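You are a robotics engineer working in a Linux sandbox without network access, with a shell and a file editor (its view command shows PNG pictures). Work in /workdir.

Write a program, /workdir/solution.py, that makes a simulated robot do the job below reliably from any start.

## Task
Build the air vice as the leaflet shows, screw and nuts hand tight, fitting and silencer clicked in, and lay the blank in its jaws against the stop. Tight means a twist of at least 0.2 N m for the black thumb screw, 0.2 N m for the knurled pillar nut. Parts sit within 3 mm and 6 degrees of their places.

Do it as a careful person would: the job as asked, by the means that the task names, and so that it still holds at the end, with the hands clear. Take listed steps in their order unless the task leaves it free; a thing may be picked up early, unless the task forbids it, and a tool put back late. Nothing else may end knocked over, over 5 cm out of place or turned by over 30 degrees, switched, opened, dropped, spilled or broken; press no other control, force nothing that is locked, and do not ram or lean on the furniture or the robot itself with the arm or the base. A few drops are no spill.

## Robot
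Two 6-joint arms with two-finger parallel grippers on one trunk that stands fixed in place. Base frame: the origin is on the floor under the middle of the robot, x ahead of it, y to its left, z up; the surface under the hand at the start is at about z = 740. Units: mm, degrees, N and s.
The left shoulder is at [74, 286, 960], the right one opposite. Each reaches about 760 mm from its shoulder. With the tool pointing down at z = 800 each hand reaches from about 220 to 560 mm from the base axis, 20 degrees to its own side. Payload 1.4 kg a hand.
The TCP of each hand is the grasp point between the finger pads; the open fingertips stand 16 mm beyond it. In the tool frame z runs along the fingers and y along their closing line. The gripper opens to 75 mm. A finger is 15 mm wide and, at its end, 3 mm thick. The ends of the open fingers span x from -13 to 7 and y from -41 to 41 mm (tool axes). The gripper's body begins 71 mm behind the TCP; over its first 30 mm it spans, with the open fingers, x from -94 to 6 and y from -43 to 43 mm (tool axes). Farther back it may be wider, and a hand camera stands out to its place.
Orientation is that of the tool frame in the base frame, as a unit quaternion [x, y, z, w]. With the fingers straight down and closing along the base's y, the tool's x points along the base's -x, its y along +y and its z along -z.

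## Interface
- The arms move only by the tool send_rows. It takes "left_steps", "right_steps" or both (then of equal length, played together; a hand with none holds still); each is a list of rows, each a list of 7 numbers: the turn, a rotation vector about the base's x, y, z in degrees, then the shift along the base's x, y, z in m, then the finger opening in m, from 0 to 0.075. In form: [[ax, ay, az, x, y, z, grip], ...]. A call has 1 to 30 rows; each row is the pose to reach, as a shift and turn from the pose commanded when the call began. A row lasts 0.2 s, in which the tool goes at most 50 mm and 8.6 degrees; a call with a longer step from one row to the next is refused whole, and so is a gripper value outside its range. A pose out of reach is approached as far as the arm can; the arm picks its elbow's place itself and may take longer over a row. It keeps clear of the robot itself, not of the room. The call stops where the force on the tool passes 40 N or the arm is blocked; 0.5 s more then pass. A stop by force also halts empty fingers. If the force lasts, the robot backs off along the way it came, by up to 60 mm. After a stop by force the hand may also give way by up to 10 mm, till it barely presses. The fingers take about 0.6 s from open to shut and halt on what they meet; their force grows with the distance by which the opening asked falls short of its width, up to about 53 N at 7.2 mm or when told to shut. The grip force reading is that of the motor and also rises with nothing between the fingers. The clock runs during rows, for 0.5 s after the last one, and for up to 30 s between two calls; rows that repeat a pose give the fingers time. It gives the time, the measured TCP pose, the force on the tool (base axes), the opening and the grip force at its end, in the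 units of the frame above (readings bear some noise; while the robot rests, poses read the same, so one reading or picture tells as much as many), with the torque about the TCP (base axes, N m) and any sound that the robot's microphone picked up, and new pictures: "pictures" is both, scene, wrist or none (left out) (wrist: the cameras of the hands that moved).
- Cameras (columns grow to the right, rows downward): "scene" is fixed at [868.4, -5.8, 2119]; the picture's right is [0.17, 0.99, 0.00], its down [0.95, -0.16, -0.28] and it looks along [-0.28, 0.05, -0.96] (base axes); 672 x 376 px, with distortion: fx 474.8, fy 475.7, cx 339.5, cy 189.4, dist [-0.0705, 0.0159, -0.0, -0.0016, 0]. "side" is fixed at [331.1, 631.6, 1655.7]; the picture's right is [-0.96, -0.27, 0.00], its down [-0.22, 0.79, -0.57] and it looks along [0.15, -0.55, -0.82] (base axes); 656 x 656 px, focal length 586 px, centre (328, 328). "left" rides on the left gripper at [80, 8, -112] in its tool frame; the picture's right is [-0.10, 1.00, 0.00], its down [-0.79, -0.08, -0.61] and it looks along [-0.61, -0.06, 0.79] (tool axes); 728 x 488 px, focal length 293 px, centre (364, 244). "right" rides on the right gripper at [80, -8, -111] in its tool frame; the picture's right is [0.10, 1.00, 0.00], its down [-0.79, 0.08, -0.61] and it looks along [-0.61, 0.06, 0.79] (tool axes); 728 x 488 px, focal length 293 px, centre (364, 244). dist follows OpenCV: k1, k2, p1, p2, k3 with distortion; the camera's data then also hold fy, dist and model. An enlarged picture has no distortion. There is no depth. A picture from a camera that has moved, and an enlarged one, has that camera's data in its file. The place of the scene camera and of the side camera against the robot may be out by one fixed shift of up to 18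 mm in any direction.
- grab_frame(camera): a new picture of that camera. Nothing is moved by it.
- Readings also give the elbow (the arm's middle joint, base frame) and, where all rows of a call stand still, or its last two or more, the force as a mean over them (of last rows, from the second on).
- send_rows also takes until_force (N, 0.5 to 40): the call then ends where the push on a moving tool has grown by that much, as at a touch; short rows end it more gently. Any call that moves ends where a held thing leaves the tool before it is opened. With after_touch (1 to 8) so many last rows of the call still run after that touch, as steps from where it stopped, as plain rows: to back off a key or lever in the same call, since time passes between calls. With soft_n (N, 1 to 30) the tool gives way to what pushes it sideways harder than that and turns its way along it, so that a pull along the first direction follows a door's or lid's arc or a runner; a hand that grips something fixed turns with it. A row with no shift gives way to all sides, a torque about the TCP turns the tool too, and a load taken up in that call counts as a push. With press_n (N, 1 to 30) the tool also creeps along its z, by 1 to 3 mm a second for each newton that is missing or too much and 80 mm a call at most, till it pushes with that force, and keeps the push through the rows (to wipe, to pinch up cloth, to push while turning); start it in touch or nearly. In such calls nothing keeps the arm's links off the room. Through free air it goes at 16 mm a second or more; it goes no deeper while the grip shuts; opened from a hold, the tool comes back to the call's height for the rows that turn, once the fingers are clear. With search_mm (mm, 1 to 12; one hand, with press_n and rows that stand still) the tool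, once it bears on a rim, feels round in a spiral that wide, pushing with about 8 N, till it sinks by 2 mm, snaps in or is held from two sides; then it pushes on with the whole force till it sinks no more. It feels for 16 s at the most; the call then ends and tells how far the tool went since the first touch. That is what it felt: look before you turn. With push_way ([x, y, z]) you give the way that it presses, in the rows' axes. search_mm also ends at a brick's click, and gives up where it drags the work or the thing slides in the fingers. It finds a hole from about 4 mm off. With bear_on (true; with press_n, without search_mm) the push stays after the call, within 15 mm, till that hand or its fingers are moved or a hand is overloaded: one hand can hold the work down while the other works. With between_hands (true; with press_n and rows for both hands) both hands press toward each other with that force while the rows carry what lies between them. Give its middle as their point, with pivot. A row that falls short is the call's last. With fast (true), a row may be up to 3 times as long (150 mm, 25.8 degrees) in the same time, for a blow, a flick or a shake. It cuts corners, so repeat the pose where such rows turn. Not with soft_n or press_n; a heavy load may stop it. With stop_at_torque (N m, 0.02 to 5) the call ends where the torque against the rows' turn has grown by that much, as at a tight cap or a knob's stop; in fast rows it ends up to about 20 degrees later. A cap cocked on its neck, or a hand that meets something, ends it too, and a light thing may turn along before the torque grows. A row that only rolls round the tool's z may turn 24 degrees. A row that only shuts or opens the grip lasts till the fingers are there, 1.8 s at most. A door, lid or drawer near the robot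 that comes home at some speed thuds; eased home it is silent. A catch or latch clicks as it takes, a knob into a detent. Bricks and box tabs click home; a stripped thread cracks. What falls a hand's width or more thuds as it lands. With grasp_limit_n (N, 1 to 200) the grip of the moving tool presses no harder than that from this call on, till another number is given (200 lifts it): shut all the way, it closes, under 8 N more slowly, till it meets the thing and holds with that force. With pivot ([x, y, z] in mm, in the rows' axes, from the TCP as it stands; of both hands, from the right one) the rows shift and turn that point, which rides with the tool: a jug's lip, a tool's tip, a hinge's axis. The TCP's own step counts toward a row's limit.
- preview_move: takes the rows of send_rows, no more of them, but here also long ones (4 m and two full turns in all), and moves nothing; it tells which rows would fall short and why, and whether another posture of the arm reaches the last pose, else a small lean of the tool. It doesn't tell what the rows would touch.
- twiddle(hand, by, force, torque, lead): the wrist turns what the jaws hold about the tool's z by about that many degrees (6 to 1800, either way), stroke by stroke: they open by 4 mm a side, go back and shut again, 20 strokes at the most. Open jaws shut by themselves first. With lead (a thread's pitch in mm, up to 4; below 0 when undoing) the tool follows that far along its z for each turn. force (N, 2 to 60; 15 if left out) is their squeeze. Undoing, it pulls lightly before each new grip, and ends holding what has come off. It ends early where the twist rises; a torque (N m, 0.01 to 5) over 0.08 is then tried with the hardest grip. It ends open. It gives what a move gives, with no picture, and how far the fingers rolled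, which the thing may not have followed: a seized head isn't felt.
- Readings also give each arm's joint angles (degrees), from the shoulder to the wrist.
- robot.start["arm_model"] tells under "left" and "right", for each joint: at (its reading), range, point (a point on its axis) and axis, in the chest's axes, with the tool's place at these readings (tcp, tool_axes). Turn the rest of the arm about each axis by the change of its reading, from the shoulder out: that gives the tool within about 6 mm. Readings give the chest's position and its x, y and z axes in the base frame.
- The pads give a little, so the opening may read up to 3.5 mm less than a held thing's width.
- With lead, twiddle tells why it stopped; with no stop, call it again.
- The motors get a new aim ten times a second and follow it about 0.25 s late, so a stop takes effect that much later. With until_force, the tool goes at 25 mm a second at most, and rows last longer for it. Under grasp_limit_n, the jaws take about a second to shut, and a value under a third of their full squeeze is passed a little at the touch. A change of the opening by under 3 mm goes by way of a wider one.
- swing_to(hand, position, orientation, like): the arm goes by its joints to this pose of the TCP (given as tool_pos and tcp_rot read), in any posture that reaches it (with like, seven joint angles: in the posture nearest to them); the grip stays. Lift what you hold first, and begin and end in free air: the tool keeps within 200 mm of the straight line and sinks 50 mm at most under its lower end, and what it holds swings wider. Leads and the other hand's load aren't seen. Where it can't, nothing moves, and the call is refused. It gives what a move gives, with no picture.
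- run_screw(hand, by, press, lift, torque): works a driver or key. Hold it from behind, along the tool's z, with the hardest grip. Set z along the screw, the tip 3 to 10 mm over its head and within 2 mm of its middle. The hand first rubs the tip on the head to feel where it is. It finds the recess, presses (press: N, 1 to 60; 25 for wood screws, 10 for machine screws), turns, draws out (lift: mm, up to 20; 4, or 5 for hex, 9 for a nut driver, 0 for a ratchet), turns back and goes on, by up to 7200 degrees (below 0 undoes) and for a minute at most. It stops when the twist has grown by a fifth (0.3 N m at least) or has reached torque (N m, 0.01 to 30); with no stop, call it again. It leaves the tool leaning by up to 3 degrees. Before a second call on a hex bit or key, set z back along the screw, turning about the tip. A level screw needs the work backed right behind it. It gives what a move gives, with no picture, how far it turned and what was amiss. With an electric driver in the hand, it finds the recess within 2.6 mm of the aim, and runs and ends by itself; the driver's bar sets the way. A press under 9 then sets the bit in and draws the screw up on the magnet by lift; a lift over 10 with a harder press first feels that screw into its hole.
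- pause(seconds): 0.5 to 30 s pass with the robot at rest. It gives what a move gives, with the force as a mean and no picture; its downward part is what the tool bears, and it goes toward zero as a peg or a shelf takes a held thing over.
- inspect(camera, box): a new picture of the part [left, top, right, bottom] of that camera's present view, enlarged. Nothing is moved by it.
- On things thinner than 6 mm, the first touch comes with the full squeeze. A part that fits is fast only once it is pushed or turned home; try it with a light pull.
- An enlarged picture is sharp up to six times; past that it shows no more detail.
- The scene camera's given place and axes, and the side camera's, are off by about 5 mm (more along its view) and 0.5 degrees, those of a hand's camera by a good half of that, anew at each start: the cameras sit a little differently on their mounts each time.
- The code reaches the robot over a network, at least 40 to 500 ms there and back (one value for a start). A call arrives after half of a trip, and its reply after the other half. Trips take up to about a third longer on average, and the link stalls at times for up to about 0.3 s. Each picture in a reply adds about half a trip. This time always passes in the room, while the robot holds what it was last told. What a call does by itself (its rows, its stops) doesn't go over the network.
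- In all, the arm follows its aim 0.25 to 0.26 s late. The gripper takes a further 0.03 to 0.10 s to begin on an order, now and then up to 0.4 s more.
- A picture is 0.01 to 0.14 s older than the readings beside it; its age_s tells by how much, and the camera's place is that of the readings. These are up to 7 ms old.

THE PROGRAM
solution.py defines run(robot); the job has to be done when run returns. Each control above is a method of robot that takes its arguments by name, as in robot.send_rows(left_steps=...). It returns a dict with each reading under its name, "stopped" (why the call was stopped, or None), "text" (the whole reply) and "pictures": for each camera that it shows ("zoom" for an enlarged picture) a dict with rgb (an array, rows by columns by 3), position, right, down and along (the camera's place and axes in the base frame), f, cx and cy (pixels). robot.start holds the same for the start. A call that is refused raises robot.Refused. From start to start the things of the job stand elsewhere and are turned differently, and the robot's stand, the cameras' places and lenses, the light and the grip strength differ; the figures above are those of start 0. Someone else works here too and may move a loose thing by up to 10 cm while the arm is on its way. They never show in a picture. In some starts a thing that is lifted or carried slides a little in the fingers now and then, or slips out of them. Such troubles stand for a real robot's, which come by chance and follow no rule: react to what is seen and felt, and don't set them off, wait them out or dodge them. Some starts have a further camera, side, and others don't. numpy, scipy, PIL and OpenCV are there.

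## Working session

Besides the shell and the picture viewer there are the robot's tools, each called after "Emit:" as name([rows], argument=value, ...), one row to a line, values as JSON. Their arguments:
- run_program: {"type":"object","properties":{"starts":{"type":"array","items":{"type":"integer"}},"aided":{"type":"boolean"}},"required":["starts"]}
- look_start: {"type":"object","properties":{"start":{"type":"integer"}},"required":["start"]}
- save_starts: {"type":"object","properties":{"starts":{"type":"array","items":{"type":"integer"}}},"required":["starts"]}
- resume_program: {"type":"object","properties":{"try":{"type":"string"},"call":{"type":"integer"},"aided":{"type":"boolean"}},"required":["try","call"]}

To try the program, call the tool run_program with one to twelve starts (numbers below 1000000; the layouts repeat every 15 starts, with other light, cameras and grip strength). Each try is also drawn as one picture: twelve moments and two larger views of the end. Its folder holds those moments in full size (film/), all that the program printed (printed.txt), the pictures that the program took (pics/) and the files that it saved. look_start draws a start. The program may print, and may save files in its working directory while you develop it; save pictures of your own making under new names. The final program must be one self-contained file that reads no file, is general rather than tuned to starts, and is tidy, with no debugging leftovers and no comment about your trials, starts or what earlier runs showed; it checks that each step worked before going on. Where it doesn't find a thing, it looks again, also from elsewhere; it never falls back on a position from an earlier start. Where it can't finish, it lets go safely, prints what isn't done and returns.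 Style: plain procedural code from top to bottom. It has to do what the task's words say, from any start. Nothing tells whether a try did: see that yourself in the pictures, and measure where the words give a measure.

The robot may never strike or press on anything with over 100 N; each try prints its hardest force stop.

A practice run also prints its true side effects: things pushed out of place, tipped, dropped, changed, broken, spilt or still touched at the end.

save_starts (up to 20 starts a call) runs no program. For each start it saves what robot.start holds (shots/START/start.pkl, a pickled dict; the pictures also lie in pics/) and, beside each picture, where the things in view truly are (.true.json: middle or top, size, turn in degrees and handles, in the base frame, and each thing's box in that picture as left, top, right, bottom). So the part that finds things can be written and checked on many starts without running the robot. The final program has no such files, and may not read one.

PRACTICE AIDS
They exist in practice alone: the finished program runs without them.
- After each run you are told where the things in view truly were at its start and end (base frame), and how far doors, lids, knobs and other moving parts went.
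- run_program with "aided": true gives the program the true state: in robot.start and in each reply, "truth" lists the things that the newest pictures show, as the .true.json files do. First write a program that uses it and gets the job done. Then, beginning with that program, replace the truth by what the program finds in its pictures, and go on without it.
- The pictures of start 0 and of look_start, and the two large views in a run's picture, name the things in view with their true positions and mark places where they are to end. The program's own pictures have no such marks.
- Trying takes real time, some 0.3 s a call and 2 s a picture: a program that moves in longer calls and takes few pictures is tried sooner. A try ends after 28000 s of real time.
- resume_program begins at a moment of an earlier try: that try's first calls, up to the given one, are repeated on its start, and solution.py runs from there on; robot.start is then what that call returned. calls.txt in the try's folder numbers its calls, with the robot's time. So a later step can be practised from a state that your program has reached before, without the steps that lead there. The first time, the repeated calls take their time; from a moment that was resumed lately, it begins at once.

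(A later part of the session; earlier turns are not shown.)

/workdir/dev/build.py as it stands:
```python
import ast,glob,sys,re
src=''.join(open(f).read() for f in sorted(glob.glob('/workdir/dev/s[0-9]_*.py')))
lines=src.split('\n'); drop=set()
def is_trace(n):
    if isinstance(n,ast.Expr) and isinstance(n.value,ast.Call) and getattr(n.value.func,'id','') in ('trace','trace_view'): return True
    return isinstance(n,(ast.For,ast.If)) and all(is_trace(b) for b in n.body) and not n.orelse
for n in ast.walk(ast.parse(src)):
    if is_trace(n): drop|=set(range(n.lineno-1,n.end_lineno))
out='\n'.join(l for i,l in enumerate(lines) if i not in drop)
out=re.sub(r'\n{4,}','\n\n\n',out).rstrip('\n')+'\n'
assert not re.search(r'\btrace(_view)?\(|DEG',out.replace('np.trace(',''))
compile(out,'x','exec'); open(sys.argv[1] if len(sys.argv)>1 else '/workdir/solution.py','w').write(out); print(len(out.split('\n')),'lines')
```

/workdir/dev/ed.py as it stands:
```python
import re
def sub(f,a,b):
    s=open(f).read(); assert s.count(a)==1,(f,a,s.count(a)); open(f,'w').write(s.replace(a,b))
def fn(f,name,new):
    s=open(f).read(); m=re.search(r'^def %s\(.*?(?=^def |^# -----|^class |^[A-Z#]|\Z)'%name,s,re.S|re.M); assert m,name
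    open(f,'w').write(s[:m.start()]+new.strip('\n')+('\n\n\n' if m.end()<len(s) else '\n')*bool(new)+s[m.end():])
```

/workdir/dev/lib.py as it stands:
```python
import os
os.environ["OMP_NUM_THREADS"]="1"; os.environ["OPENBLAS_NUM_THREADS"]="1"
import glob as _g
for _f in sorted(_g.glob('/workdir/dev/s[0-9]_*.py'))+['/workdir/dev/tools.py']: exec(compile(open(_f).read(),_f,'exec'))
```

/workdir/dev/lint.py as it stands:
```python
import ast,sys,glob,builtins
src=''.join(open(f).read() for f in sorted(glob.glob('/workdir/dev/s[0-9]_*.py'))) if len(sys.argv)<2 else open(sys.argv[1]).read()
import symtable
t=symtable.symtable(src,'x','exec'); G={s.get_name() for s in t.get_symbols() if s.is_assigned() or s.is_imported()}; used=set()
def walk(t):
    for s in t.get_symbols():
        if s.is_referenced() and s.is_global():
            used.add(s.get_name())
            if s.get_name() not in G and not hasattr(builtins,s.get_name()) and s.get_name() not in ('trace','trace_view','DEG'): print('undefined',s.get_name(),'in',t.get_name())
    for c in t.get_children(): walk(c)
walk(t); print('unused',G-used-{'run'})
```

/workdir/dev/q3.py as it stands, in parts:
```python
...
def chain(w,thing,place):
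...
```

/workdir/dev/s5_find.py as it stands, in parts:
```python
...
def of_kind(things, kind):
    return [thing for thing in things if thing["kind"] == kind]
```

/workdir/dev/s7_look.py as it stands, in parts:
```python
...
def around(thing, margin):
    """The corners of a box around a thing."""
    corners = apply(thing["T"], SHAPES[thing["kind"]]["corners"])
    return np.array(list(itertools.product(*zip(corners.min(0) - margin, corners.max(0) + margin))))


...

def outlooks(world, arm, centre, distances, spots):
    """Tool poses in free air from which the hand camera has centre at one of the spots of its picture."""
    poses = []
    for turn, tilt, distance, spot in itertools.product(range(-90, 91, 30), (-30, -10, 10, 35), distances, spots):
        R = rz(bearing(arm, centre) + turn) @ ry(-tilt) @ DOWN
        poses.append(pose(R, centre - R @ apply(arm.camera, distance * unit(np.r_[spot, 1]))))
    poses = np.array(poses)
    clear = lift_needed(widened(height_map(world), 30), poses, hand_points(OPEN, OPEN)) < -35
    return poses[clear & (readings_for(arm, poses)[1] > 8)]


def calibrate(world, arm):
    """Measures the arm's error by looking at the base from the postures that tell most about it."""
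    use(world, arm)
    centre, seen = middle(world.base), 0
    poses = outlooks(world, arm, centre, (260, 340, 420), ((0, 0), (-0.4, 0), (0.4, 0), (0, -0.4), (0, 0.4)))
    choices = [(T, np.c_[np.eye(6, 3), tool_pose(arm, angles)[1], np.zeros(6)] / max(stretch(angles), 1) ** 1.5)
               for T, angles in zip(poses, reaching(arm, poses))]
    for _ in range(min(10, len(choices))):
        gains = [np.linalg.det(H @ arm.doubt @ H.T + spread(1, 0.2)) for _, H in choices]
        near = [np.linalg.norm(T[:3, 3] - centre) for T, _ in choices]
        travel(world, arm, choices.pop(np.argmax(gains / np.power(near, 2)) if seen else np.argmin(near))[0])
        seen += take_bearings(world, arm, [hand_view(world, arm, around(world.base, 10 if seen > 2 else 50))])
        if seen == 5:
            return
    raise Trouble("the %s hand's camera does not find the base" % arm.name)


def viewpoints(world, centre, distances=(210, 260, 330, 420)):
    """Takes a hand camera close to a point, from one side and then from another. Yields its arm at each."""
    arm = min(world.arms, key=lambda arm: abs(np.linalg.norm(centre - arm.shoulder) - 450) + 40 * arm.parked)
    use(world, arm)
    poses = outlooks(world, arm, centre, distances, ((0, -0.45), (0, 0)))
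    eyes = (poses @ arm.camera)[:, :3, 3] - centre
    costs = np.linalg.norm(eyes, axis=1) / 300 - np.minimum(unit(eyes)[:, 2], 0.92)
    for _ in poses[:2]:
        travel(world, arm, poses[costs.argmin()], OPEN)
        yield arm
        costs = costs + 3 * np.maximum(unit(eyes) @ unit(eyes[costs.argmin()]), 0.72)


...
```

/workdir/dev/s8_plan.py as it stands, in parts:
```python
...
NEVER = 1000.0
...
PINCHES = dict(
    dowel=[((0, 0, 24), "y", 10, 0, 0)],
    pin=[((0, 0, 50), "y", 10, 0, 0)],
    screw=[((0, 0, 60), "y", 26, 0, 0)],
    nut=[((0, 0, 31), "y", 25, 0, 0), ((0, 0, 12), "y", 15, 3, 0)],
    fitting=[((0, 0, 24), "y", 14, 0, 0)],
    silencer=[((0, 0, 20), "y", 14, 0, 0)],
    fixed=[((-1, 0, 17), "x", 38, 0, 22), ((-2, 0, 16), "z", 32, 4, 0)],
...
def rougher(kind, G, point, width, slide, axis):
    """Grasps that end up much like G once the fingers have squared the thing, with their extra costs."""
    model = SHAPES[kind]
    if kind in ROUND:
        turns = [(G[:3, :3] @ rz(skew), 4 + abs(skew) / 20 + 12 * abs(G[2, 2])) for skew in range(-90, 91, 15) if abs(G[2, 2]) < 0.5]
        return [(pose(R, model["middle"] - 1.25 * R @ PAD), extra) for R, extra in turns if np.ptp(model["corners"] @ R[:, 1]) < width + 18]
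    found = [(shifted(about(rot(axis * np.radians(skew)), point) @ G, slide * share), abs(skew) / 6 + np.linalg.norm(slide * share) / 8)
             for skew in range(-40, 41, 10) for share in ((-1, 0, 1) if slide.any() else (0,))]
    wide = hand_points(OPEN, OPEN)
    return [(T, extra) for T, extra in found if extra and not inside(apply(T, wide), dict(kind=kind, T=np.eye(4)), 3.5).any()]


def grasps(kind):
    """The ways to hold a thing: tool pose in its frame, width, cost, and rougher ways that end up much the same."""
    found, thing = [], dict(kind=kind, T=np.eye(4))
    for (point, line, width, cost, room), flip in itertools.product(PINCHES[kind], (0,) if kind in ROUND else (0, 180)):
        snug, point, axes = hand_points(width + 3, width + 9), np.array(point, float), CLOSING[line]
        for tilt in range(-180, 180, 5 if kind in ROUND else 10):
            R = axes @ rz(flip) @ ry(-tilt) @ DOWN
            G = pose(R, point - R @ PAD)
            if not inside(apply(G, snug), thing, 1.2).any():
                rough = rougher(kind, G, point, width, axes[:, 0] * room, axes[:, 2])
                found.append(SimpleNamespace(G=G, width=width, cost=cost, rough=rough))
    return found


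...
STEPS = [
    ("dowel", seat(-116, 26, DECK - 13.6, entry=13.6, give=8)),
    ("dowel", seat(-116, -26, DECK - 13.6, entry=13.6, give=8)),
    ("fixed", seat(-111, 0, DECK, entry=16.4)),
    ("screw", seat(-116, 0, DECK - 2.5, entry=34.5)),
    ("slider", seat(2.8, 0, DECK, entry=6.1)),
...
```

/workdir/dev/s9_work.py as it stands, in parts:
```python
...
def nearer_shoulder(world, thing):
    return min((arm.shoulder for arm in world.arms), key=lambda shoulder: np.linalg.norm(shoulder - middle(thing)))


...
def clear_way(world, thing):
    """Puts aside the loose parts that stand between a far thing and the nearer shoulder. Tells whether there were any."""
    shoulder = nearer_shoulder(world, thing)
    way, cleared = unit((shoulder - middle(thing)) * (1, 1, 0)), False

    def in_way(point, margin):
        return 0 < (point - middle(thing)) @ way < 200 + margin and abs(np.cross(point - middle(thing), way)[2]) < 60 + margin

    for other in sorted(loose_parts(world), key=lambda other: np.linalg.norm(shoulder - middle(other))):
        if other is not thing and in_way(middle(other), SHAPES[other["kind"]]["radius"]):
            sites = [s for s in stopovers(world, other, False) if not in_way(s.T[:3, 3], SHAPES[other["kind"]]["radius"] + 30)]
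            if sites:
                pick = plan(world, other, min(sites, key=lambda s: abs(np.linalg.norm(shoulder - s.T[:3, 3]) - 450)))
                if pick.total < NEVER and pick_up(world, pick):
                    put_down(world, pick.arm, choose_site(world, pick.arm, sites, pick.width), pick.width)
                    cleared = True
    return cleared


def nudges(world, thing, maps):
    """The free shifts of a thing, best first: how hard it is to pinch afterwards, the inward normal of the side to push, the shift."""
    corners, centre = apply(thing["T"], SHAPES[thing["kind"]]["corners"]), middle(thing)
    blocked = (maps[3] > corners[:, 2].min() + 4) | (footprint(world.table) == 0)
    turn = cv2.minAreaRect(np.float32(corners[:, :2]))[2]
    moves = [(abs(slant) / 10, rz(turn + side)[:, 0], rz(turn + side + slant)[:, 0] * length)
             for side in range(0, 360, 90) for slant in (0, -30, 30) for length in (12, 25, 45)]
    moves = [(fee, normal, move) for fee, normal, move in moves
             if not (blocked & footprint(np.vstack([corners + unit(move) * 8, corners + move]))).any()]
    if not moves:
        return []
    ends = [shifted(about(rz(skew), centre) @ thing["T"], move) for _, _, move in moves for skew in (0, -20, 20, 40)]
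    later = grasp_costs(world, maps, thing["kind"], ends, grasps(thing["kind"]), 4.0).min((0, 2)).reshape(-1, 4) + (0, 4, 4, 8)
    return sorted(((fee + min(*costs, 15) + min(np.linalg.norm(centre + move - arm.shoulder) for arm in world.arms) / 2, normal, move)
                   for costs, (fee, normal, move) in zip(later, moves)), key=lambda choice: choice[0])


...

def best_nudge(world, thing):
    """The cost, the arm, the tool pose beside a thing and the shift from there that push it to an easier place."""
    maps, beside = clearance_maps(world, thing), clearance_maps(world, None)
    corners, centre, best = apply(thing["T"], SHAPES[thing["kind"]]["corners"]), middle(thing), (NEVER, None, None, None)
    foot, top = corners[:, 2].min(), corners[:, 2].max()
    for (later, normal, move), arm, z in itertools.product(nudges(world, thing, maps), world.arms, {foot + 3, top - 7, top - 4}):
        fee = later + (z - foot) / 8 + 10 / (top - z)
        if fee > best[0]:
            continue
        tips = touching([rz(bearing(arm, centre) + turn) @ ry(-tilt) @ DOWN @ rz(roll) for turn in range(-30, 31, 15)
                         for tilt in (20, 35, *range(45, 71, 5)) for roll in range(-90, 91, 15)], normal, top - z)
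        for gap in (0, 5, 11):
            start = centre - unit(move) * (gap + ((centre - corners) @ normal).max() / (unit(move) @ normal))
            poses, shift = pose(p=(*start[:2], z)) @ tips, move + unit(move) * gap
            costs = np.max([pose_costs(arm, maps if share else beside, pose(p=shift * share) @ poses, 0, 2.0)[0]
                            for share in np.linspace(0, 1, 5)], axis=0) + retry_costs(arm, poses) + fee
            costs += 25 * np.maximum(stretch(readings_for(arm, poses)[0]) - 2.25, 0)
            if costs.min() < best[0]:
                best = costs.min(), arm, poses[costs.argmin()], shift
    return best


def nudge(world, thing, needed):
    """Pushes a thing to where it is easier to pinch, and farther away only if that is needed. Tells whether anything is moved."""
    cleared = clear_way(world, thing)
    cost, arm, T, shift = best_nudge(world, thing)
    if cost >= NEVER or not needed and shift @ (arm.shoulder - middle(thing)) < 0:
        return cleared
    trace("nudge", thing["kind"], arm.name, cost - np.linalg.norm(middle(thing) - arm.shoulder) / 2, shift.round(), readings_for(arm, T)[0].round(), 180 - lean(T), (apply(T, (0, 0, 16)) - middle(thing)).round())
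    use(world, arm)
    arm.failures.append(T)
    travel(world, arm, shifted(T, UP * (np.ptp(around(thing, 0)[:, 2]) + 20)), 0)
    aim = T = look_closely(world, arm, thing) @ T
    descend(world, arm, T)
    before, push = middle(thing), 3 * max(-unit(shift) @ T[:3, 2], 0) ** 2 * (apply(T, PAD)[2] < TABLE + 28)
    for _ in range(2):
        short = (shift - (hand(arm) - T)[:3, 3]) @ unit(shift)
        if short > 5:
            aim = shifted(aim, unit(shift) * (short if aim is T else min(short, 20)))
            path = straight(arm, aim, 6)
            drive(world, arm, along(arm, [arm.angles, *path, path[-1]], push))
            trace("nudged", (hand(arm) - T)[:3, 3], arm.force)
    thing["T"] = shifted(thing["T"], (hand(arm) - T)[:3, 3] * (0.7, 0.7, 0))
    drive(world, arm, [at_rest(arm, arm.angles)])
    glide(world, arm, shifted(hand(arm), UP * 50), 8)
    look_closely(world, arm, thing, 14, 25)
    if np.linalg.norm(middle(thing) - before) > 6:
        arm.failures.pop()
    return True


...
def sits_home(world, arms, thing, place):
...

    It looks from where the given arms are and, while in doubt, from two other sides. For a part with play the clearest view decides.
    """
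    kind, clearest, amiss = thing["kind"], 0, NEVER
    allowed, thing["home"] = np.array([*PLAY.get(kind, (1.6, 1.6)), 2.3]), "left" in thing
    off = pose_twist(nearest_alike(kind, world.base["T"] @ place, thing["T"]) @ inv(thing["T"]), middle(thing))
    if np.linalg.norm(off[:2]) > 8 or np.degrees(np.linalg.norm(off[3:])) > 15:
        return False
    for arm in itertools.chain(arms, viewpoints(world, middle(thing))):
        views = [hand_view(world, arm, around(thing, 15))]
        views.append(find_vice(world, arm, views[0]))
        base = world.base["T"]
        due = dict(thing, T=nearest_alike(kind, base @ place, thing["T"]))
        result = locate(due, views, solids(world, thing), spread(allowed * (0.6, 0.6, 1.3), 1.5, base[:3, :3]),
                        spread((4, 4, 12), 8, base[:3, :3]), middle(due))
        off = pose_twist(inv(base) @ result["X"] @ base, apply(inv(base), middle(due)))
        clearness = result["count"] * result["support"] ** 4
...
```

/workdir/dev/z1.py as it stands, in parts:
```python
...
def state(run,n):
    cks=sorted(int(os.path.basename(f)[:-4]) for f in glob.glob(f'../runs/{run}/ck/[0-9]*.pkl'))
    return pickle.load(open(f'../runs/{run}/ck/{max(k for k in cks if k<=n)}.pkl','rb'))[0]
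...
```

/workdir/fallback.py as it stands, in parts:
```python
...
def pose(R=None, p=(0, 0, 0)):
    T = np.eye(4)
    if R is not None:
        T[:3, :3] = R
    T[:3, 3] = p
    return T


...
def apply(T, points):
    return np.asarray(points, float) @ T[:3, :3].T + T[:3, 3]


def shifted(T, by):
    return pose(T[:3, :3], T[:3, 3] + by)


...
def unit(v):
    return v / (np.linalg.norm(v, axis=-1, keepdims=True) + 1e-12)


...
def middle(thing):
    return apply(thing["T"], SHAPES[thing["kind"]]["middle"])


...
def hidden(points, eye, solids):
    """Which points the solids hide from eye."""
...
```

```bash
cd /workdir/dev; python3 - <<'E'
from ed import *
sub('s8_plan.py','''        for tilt in range(-180, 180, 5 if kind in ROUND else 10):
            R = axes @ rz(flip) @ ry(-tilt) @ DOWN
            G = pose(R, point - R @ PAD)
''','''        for tilt in range(-180, 180, 10 if kind not in ROUND else 360 if line == "z" else 5):
            R = axes @ rz(flip) @ ry(-tilt) @ DOWN
            G = pose(R, point - R @ PAD)
            blind = kind == "screw" and -45 < tilt < -20  # the head would hide the shank from the hand's camera
''')
sub('s8_plan.py','width=width, cost=cost, rough=rough))','width=width, cost=cost + 12 * blind, rough=rough))')
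sub('s8_plan.py','''        turns = [(G[:3, :3] @ rz(skew), 4 + abs(skew) / 20 + 12 * abs(G[2, 2])) for skew in range(-90, 91, 15) if abs(G[2, 2]) < 0.5]
''','''        skews = range(-90, 91, 15) if abs(G[2, 0]) > 0.87 else ()
        turns = [(G[:3, :3] @ rz(skew), 4 + abs(skew) / 20 + 12 * abs(G[2, 2])) for skew in skews]
''')
sub('s8_plan.py','dowel=[((0, 0, 24), "y", 10, 0, 0)],','dowel=[((0, 0, 24), "y", 10, 0, 0), ((0, 0, 15), "z", 30, 5, 0)],')
sub('s8_plan.py','((0, 0, 12), "y", 15, 3, 0)],','((0, 0, 12), "y", 15, 3, 0), ((0, 0, 18.5), "z", 37, 6, 0)],')
sub('s8_plan.py','fitting=[((0, 0, 24), "y", 14, 0, 0)],','fitting=[((0, 0, 24), "y", 14, 0, 0), ((0, 0, 13.5), "z", 27, 6, 0)],')
sub('s8_plan.py','silencer=[((0, 0, 20), "y", 14, 0, 0)],','silencer=[((0, 0, 20), "y", 14, 0, 0), ((0, 0, 15.5), "z", 31, 6, 0)],')
sub('s7_look.py','''    costs = np.linalg.norm(eyes, axis=1) / 300 - np.minimum(unit(eyes)[:, 2], 0.92)
''','''    near = np.mgrid[-16:17:8, -16:17:8, -4:5:8].reshape(3, -1).T + centre
    shown = np.array([(~hidden(near, centre + eye, world.things)).sum() for eye in eyes])
    costs = np.linalg.norm(eyes, axis=1) / 300 - np.minimum(unit(eyes)[:, 2], 0.92) - 2 * shown / shown.max(initial=1)
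''')
E
cat > q4.py <<'E'
from q3 import *
w=state('064_start126',225); w.grasps={}
for a in w.arms: a.local=np.eye(4); a.failures=[]
th=dict([t for t in w.ghosts if t['kind']=='dowel'][-1]); w.things.append(th); print(middle(th),apply(inv(of_kind(w.things,'rack')[0]['T']),apply(th['T'],np.array([(0,0,0),(0,0,30.)]))))
print(chain(w,th,STEPS[1][1]))
import lib
lib.travel=lambda w,a,T,*k: print('eye',((T@a.camera)[:3,3]-c).round(), hidden(true[None],(T@a.camera)[:3,3],w.things)); lib.use=lambda *a:None
for run,n,c,true in (('064_start129',540,(528,3,758),(511,6,755)),('064_start130',843,(632,159,773),(622,155,775))):
    w=state(run,n); c=np.array(c,float); true=np.array(true,float); t0=time.time(); list(viewpoints(w,c)); print(time.time()-t0)
E
python3 q4.py & python3 q3.py 056_start86 screw nut silencer; wait; python3 lint.py
```

```text
screw [0.99 0.   0.17] [430. 190.]  l0/35>45=1 [2s]
[ 483.98 -102.33  744.96] [[-34.9   56.8    4.94]
 [-63.49  65.89   5.47]]
 NEVER [2s]
eye [-191.   23.  175.] [False]
eye [-191.   23.  175.] [False]
0.044197797775268555
eye [-136.  138.  173.] [ True]
eye [-188.  -49.  173.] [ True]
0.050550222396850586
screw [ 0.  0. -1.] [430. 190.]  l2/35>40(+-0) r0/35>45=1 [8s]
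nut [0.98 0.   0.2 ] [450. 210.]  l0/38>40=1 [2s]
nut [ 0.  0. -1.] [450. 210.]  l2/25>50(+00) r0/48>30=0 [16s]
silencer [ 0.98  0.   -0.18] [300. 120.]  l0/0>0(+00) r2/50>50=1 [7s]
silencer [ 0.  0. -1.] [300. 120.]  l0/50>25(0+0) l2/35>65=4 [10s]
unused {'PLATE'}
```

```bash
cd /workdir/dev; python3 - <<'E'
from ed import *
sub('s8_plan.py','((0, 0, 15), "z", 30, 5, 0)','((0, -3, 15), "z", 30, 5, 0)')
sub('s7_look.py','def outlooks(world, arm, centre, distances, spots):','def outlooks(world, arm, centre, turns, distances, spots):')
sub('s7_look.py','itertools.product(range(-90, 91, 30), (-30, -10, 10, 35), distances, spots)','itertools.product(turns, (-30, -10, 10, 35), distances, spots)')
sub('s7_look.py','outlooks(world, arm, centre, (260, 340, 420),','outlooks(world, arm, centre, range(-90, 91, 30), (260, 340, 420),')
sub('s7_look.py','outlooks(world, arm, centre, distances,','outlooks(world, arm, centre, range(-180, 180, 30), distances,')
sub('s7_look.py','''        costs = costs + 3 * np.maximum(unit(eyes) @ unit(eyes[costs.argmin()]), 0.72)
''','''        alike = unit(eyes) @ unit(eyes[costs.argmin()])
        costs = costs + 3 * np.maximum(alike, 0.72) + (alike > 0.96)
''')
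sub('s9_work.py','''def nudges(world, thing, maps):''','''def nudges(world, thing, maps, clearance):''')
sub('s9_work.py','(maps[3] > corners','(maps[clearance] > corners')
sub('s9_work.py','''    return sorted(((fee + min(*costs, 15) + min(np.linalg.norm(centre + move - arm.shoulder) for arm in world.arms) / 2, normal, move)
''','''    shoulder = nearer_shoulder(world, thing)
    return sorted(((fee + min(*costs, 15) + max(np.linalg.norm(centre + move - shoulder), 570) / 2, normal, move)
''')
sub('s9_work.py','def best_nudge(world, thing):','def best_nudge(world, thing, clearance):')
sub('s9_work.py','nudges(world, thing, maps), world.arms','nudges(world, thing, maps, clearance), world.arms')
sub('s9_work.py','''    cost, arm, T, shift = best_nudge(world, thing)
''','''    cost, arm, T, shift = best_nudge(world, thing, 3)
    if cost >= NEVER and needed:
        cost, arm, T, shift = best_nudge(world, thing, 0)
''')
sub('q4.py','print(chain(w,th,STEPS[1][1]))','print(chain(w,th,STEPS[1][1])); b=best_nudge(w,th,0); print(best_nudge(w,th,3)[0],b[0],b[3])\nif b[1]: th["T"]=shifted(th["T"],b[3]*.7); print(chain(w,th,STEPS[1][1]))')
E
python3 q4.py;  python3 lint.py
```

```text
[ 483.98 -102.33  744.96] [[-34.9   56.8    4.94]
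 [-63.49  65.89   5.47]]
 NEVER [2s]
1000.0 297.1952796752543 [13.71 42.86  0.  ]
 r5/30>30(-00) l2/35>55=1 [15s]
eye [-63. -38. 249.] [False]
eye [ -2.  74. 249.] [False]
0.06719160079956055
eye [-26.  70. 249.] [False]
eye [-136.  138.  173.] [ True]
0.07206320762634277
unused {'PLATE'}
```

```bash
cd /workdir/dev; python3 - <<'E'
from ed import *
sub('s7_look.py','- np.minimum(unit(eyes)[:, 2], 0.92) - 2 *','+ np.abs(unit(eyes)[:, 2] - 0.88) - 2 *')
sub('s7_look.py','from one side and then from another. Yields','from one open side and then from another. Yields')
sub('s9_work.py','viewpoints(world, middle(thing))):','viewpoints(world, around(thing, 5)[1::2].mean(0))):')
E
python3 - <<'E'
from lib import *
print(around(dict(kind='soft',T=np.eye(4)),5)[1::2].mean(0))
E
python3 lint.py; cd ..; cat devsol.py; cp devsol.py solution.py
```

```text
[ 1.25  0.   45.  ]
unused {'PLATE'}
import sys
sys.path.insert(0,'/workdir/dev')
import lib
from lib import Spy,Cap,LIMIT
def run(robot):
    LIMIT.update(real=4200,troubles=10)
    try: lib.run(Spy(robot))
    except Cap: print('CAPPED')
```

```bash
cd /workdir; python3 dev/build.py; python3 -m pyflakes solution.py 2>&1 | head; python3 -c "import solution"; sed -n 1,40p solution.py; grep -n -E "trace|open\(|pickle|imwrite|truth|TODO|debug" solution.py; awk 'length>150' solution.py | wc -l; grep -n "#" solution.py | grep -v -- "-------" | cut -c1-170; grep -n "print(" solution.py | cut -c1-140
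```

```text
2298 lines
python3.13: No module named pyflakes
"""Builds the air vice of the leaflet and lays the blank in its jaws.

Lengths are in mm. Poses are 4 x 4 matrices. A small motion ("twist") is a shift followed by a
rotation vector in radians, about a given pivot.
"""
import contextlib
import itertools
import re
from types import SimpleNamespace

import cv2
import numpy as np
from scipy.spatial import ConvexHull
from scipy.spatial.transform import Rotation

TABLE = 740.0
UP = np.array([0.0, 0.0, 1.0])
DOWN = np.diag([-1.0, 1.0, -1.0])


# ---------------------------------------------------------------- poses

def rot(vector):
    return cv2.Rodrigues(np.asarray(vector, float))[0]


def rotvec(R):
    return Rotation.from_matrix(R).as_rotvec()


def ry(degrees):
    return rot([0, np.radians(degrees), 0])


def rz(degrees):
    return rot([0, 0, np.radians(degrees)])


def pose(R=None, p=(0, 0, 0)):
    T = np.eye(4)
1193:    tries = 48 if np.trace(prior[3:, 3:]) > np.radians(1.5) ** 2 else 4
1781:    return max(T @ symmetries(kind), key=lambda A: np.trace(A[:3, :3].T @ near[:3, :3]))
0
204:# Each thing's frame is at the middle of its foot. The base's x runs from the fixed jaw to the cylinder.
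514:FRICTION = np.array([0.45, 1.5, 1.1, 1.05, 0.75, 0.6])  # degrees by which each joint trails its command
515:DRAG = np.array([0, 0, 0, 0.5, 0.5, 0.5])  # rows by which the wrist's joints lag behind the others
516:STIFFNESS = np.array([80, 80, 80, 10, 10, 10]) * 1000 * np.radians(1) ** 2  # N mm per square degree
520:PAD = np.array([0.0, 0.0, 10.0])  # the point of the tool frame that pinches
521:FLEX = 0.45  # mm that the arm bends, unseen by its motors, for each newton of push
624:# Colours are logarithms of red / green, green / blue and green, less the table's: (mean, tolerance).
633:SINKS = dict(pin=12, dowel=12, screw=12, silencer=8, fitting=8)  # into the rack's holes
829:# A finger's sections: z and the least x in the tool frame, and the thickness.
1100:DIM, FAINT, PLAIN = 0.5, 0.58, 0.7  # shares of a thing's edges that a picture bears out
1453:# Axes whose y, the fingers' closing line, runs along a thing's x, y or z.
1455:# Where things can be pinched: point, closing line, width, cost, room along the face.
1471:# Each finger's gap to the thing, the hand's margin to everything else, and the cost of having no more.
1496:            blind = kind == "screw" and -45 < tilt < -20  # the head would hide the shank from the hand's camera
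1641:# The leaflet's steps, with each part's place on the base.
1664:WEIGHTS = dict(fixed=2.0, slider=1.5, cylinder=3.0, blank=2.0, keeper=1.0, soft=0.6, screw=0.4, nut=0.4)  # N
1665:SWAYS = dict(screw=11, pin=3, dowel=3)  # degrees by which they may lean in the rack's holes
2004:TIGHT = 0.4  # N m; it leaves room for the joints' friction in the reading
2104:# How far the parts that nothing centres may be from their places, along the base's axes.
839:def footprint(points):
1549:    space, room = (cv2.distanceTransform(mask, cv2.DIST_L2, 5) * CELL for mask in (free, free & footprint(world.table)))
1922:    blocked = (maps[clearance] > corners[:, 2].min() + 4) | (footprint(world.table) == 0)
1927:             if not (blocked & footprint(np.vstack([corners + unit(move) * 8, corners + move]))).any()]
2232:        barred = widened(footprint(around(world.base, 0)), 20)
2277:            print("While fitting the %s: %s." % (NAMES[kind], trouble))
2290:        print("Stopped: %s." % trouble)
2296:        print("The hands are not clear: %s." % trouble)
2297:    print("Not done: " + ", ".join(NAMES[kind] for kind, _ in steps) if steps else "The vice is built and the blank is in its jaws.")
```

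```bash
cd /workdir; rm -rf bak2; mkdir bak2; cp dev/s[0-9]_*.py bak2/; cp solution.py bak2/single.py
```

```text
(no output)
```

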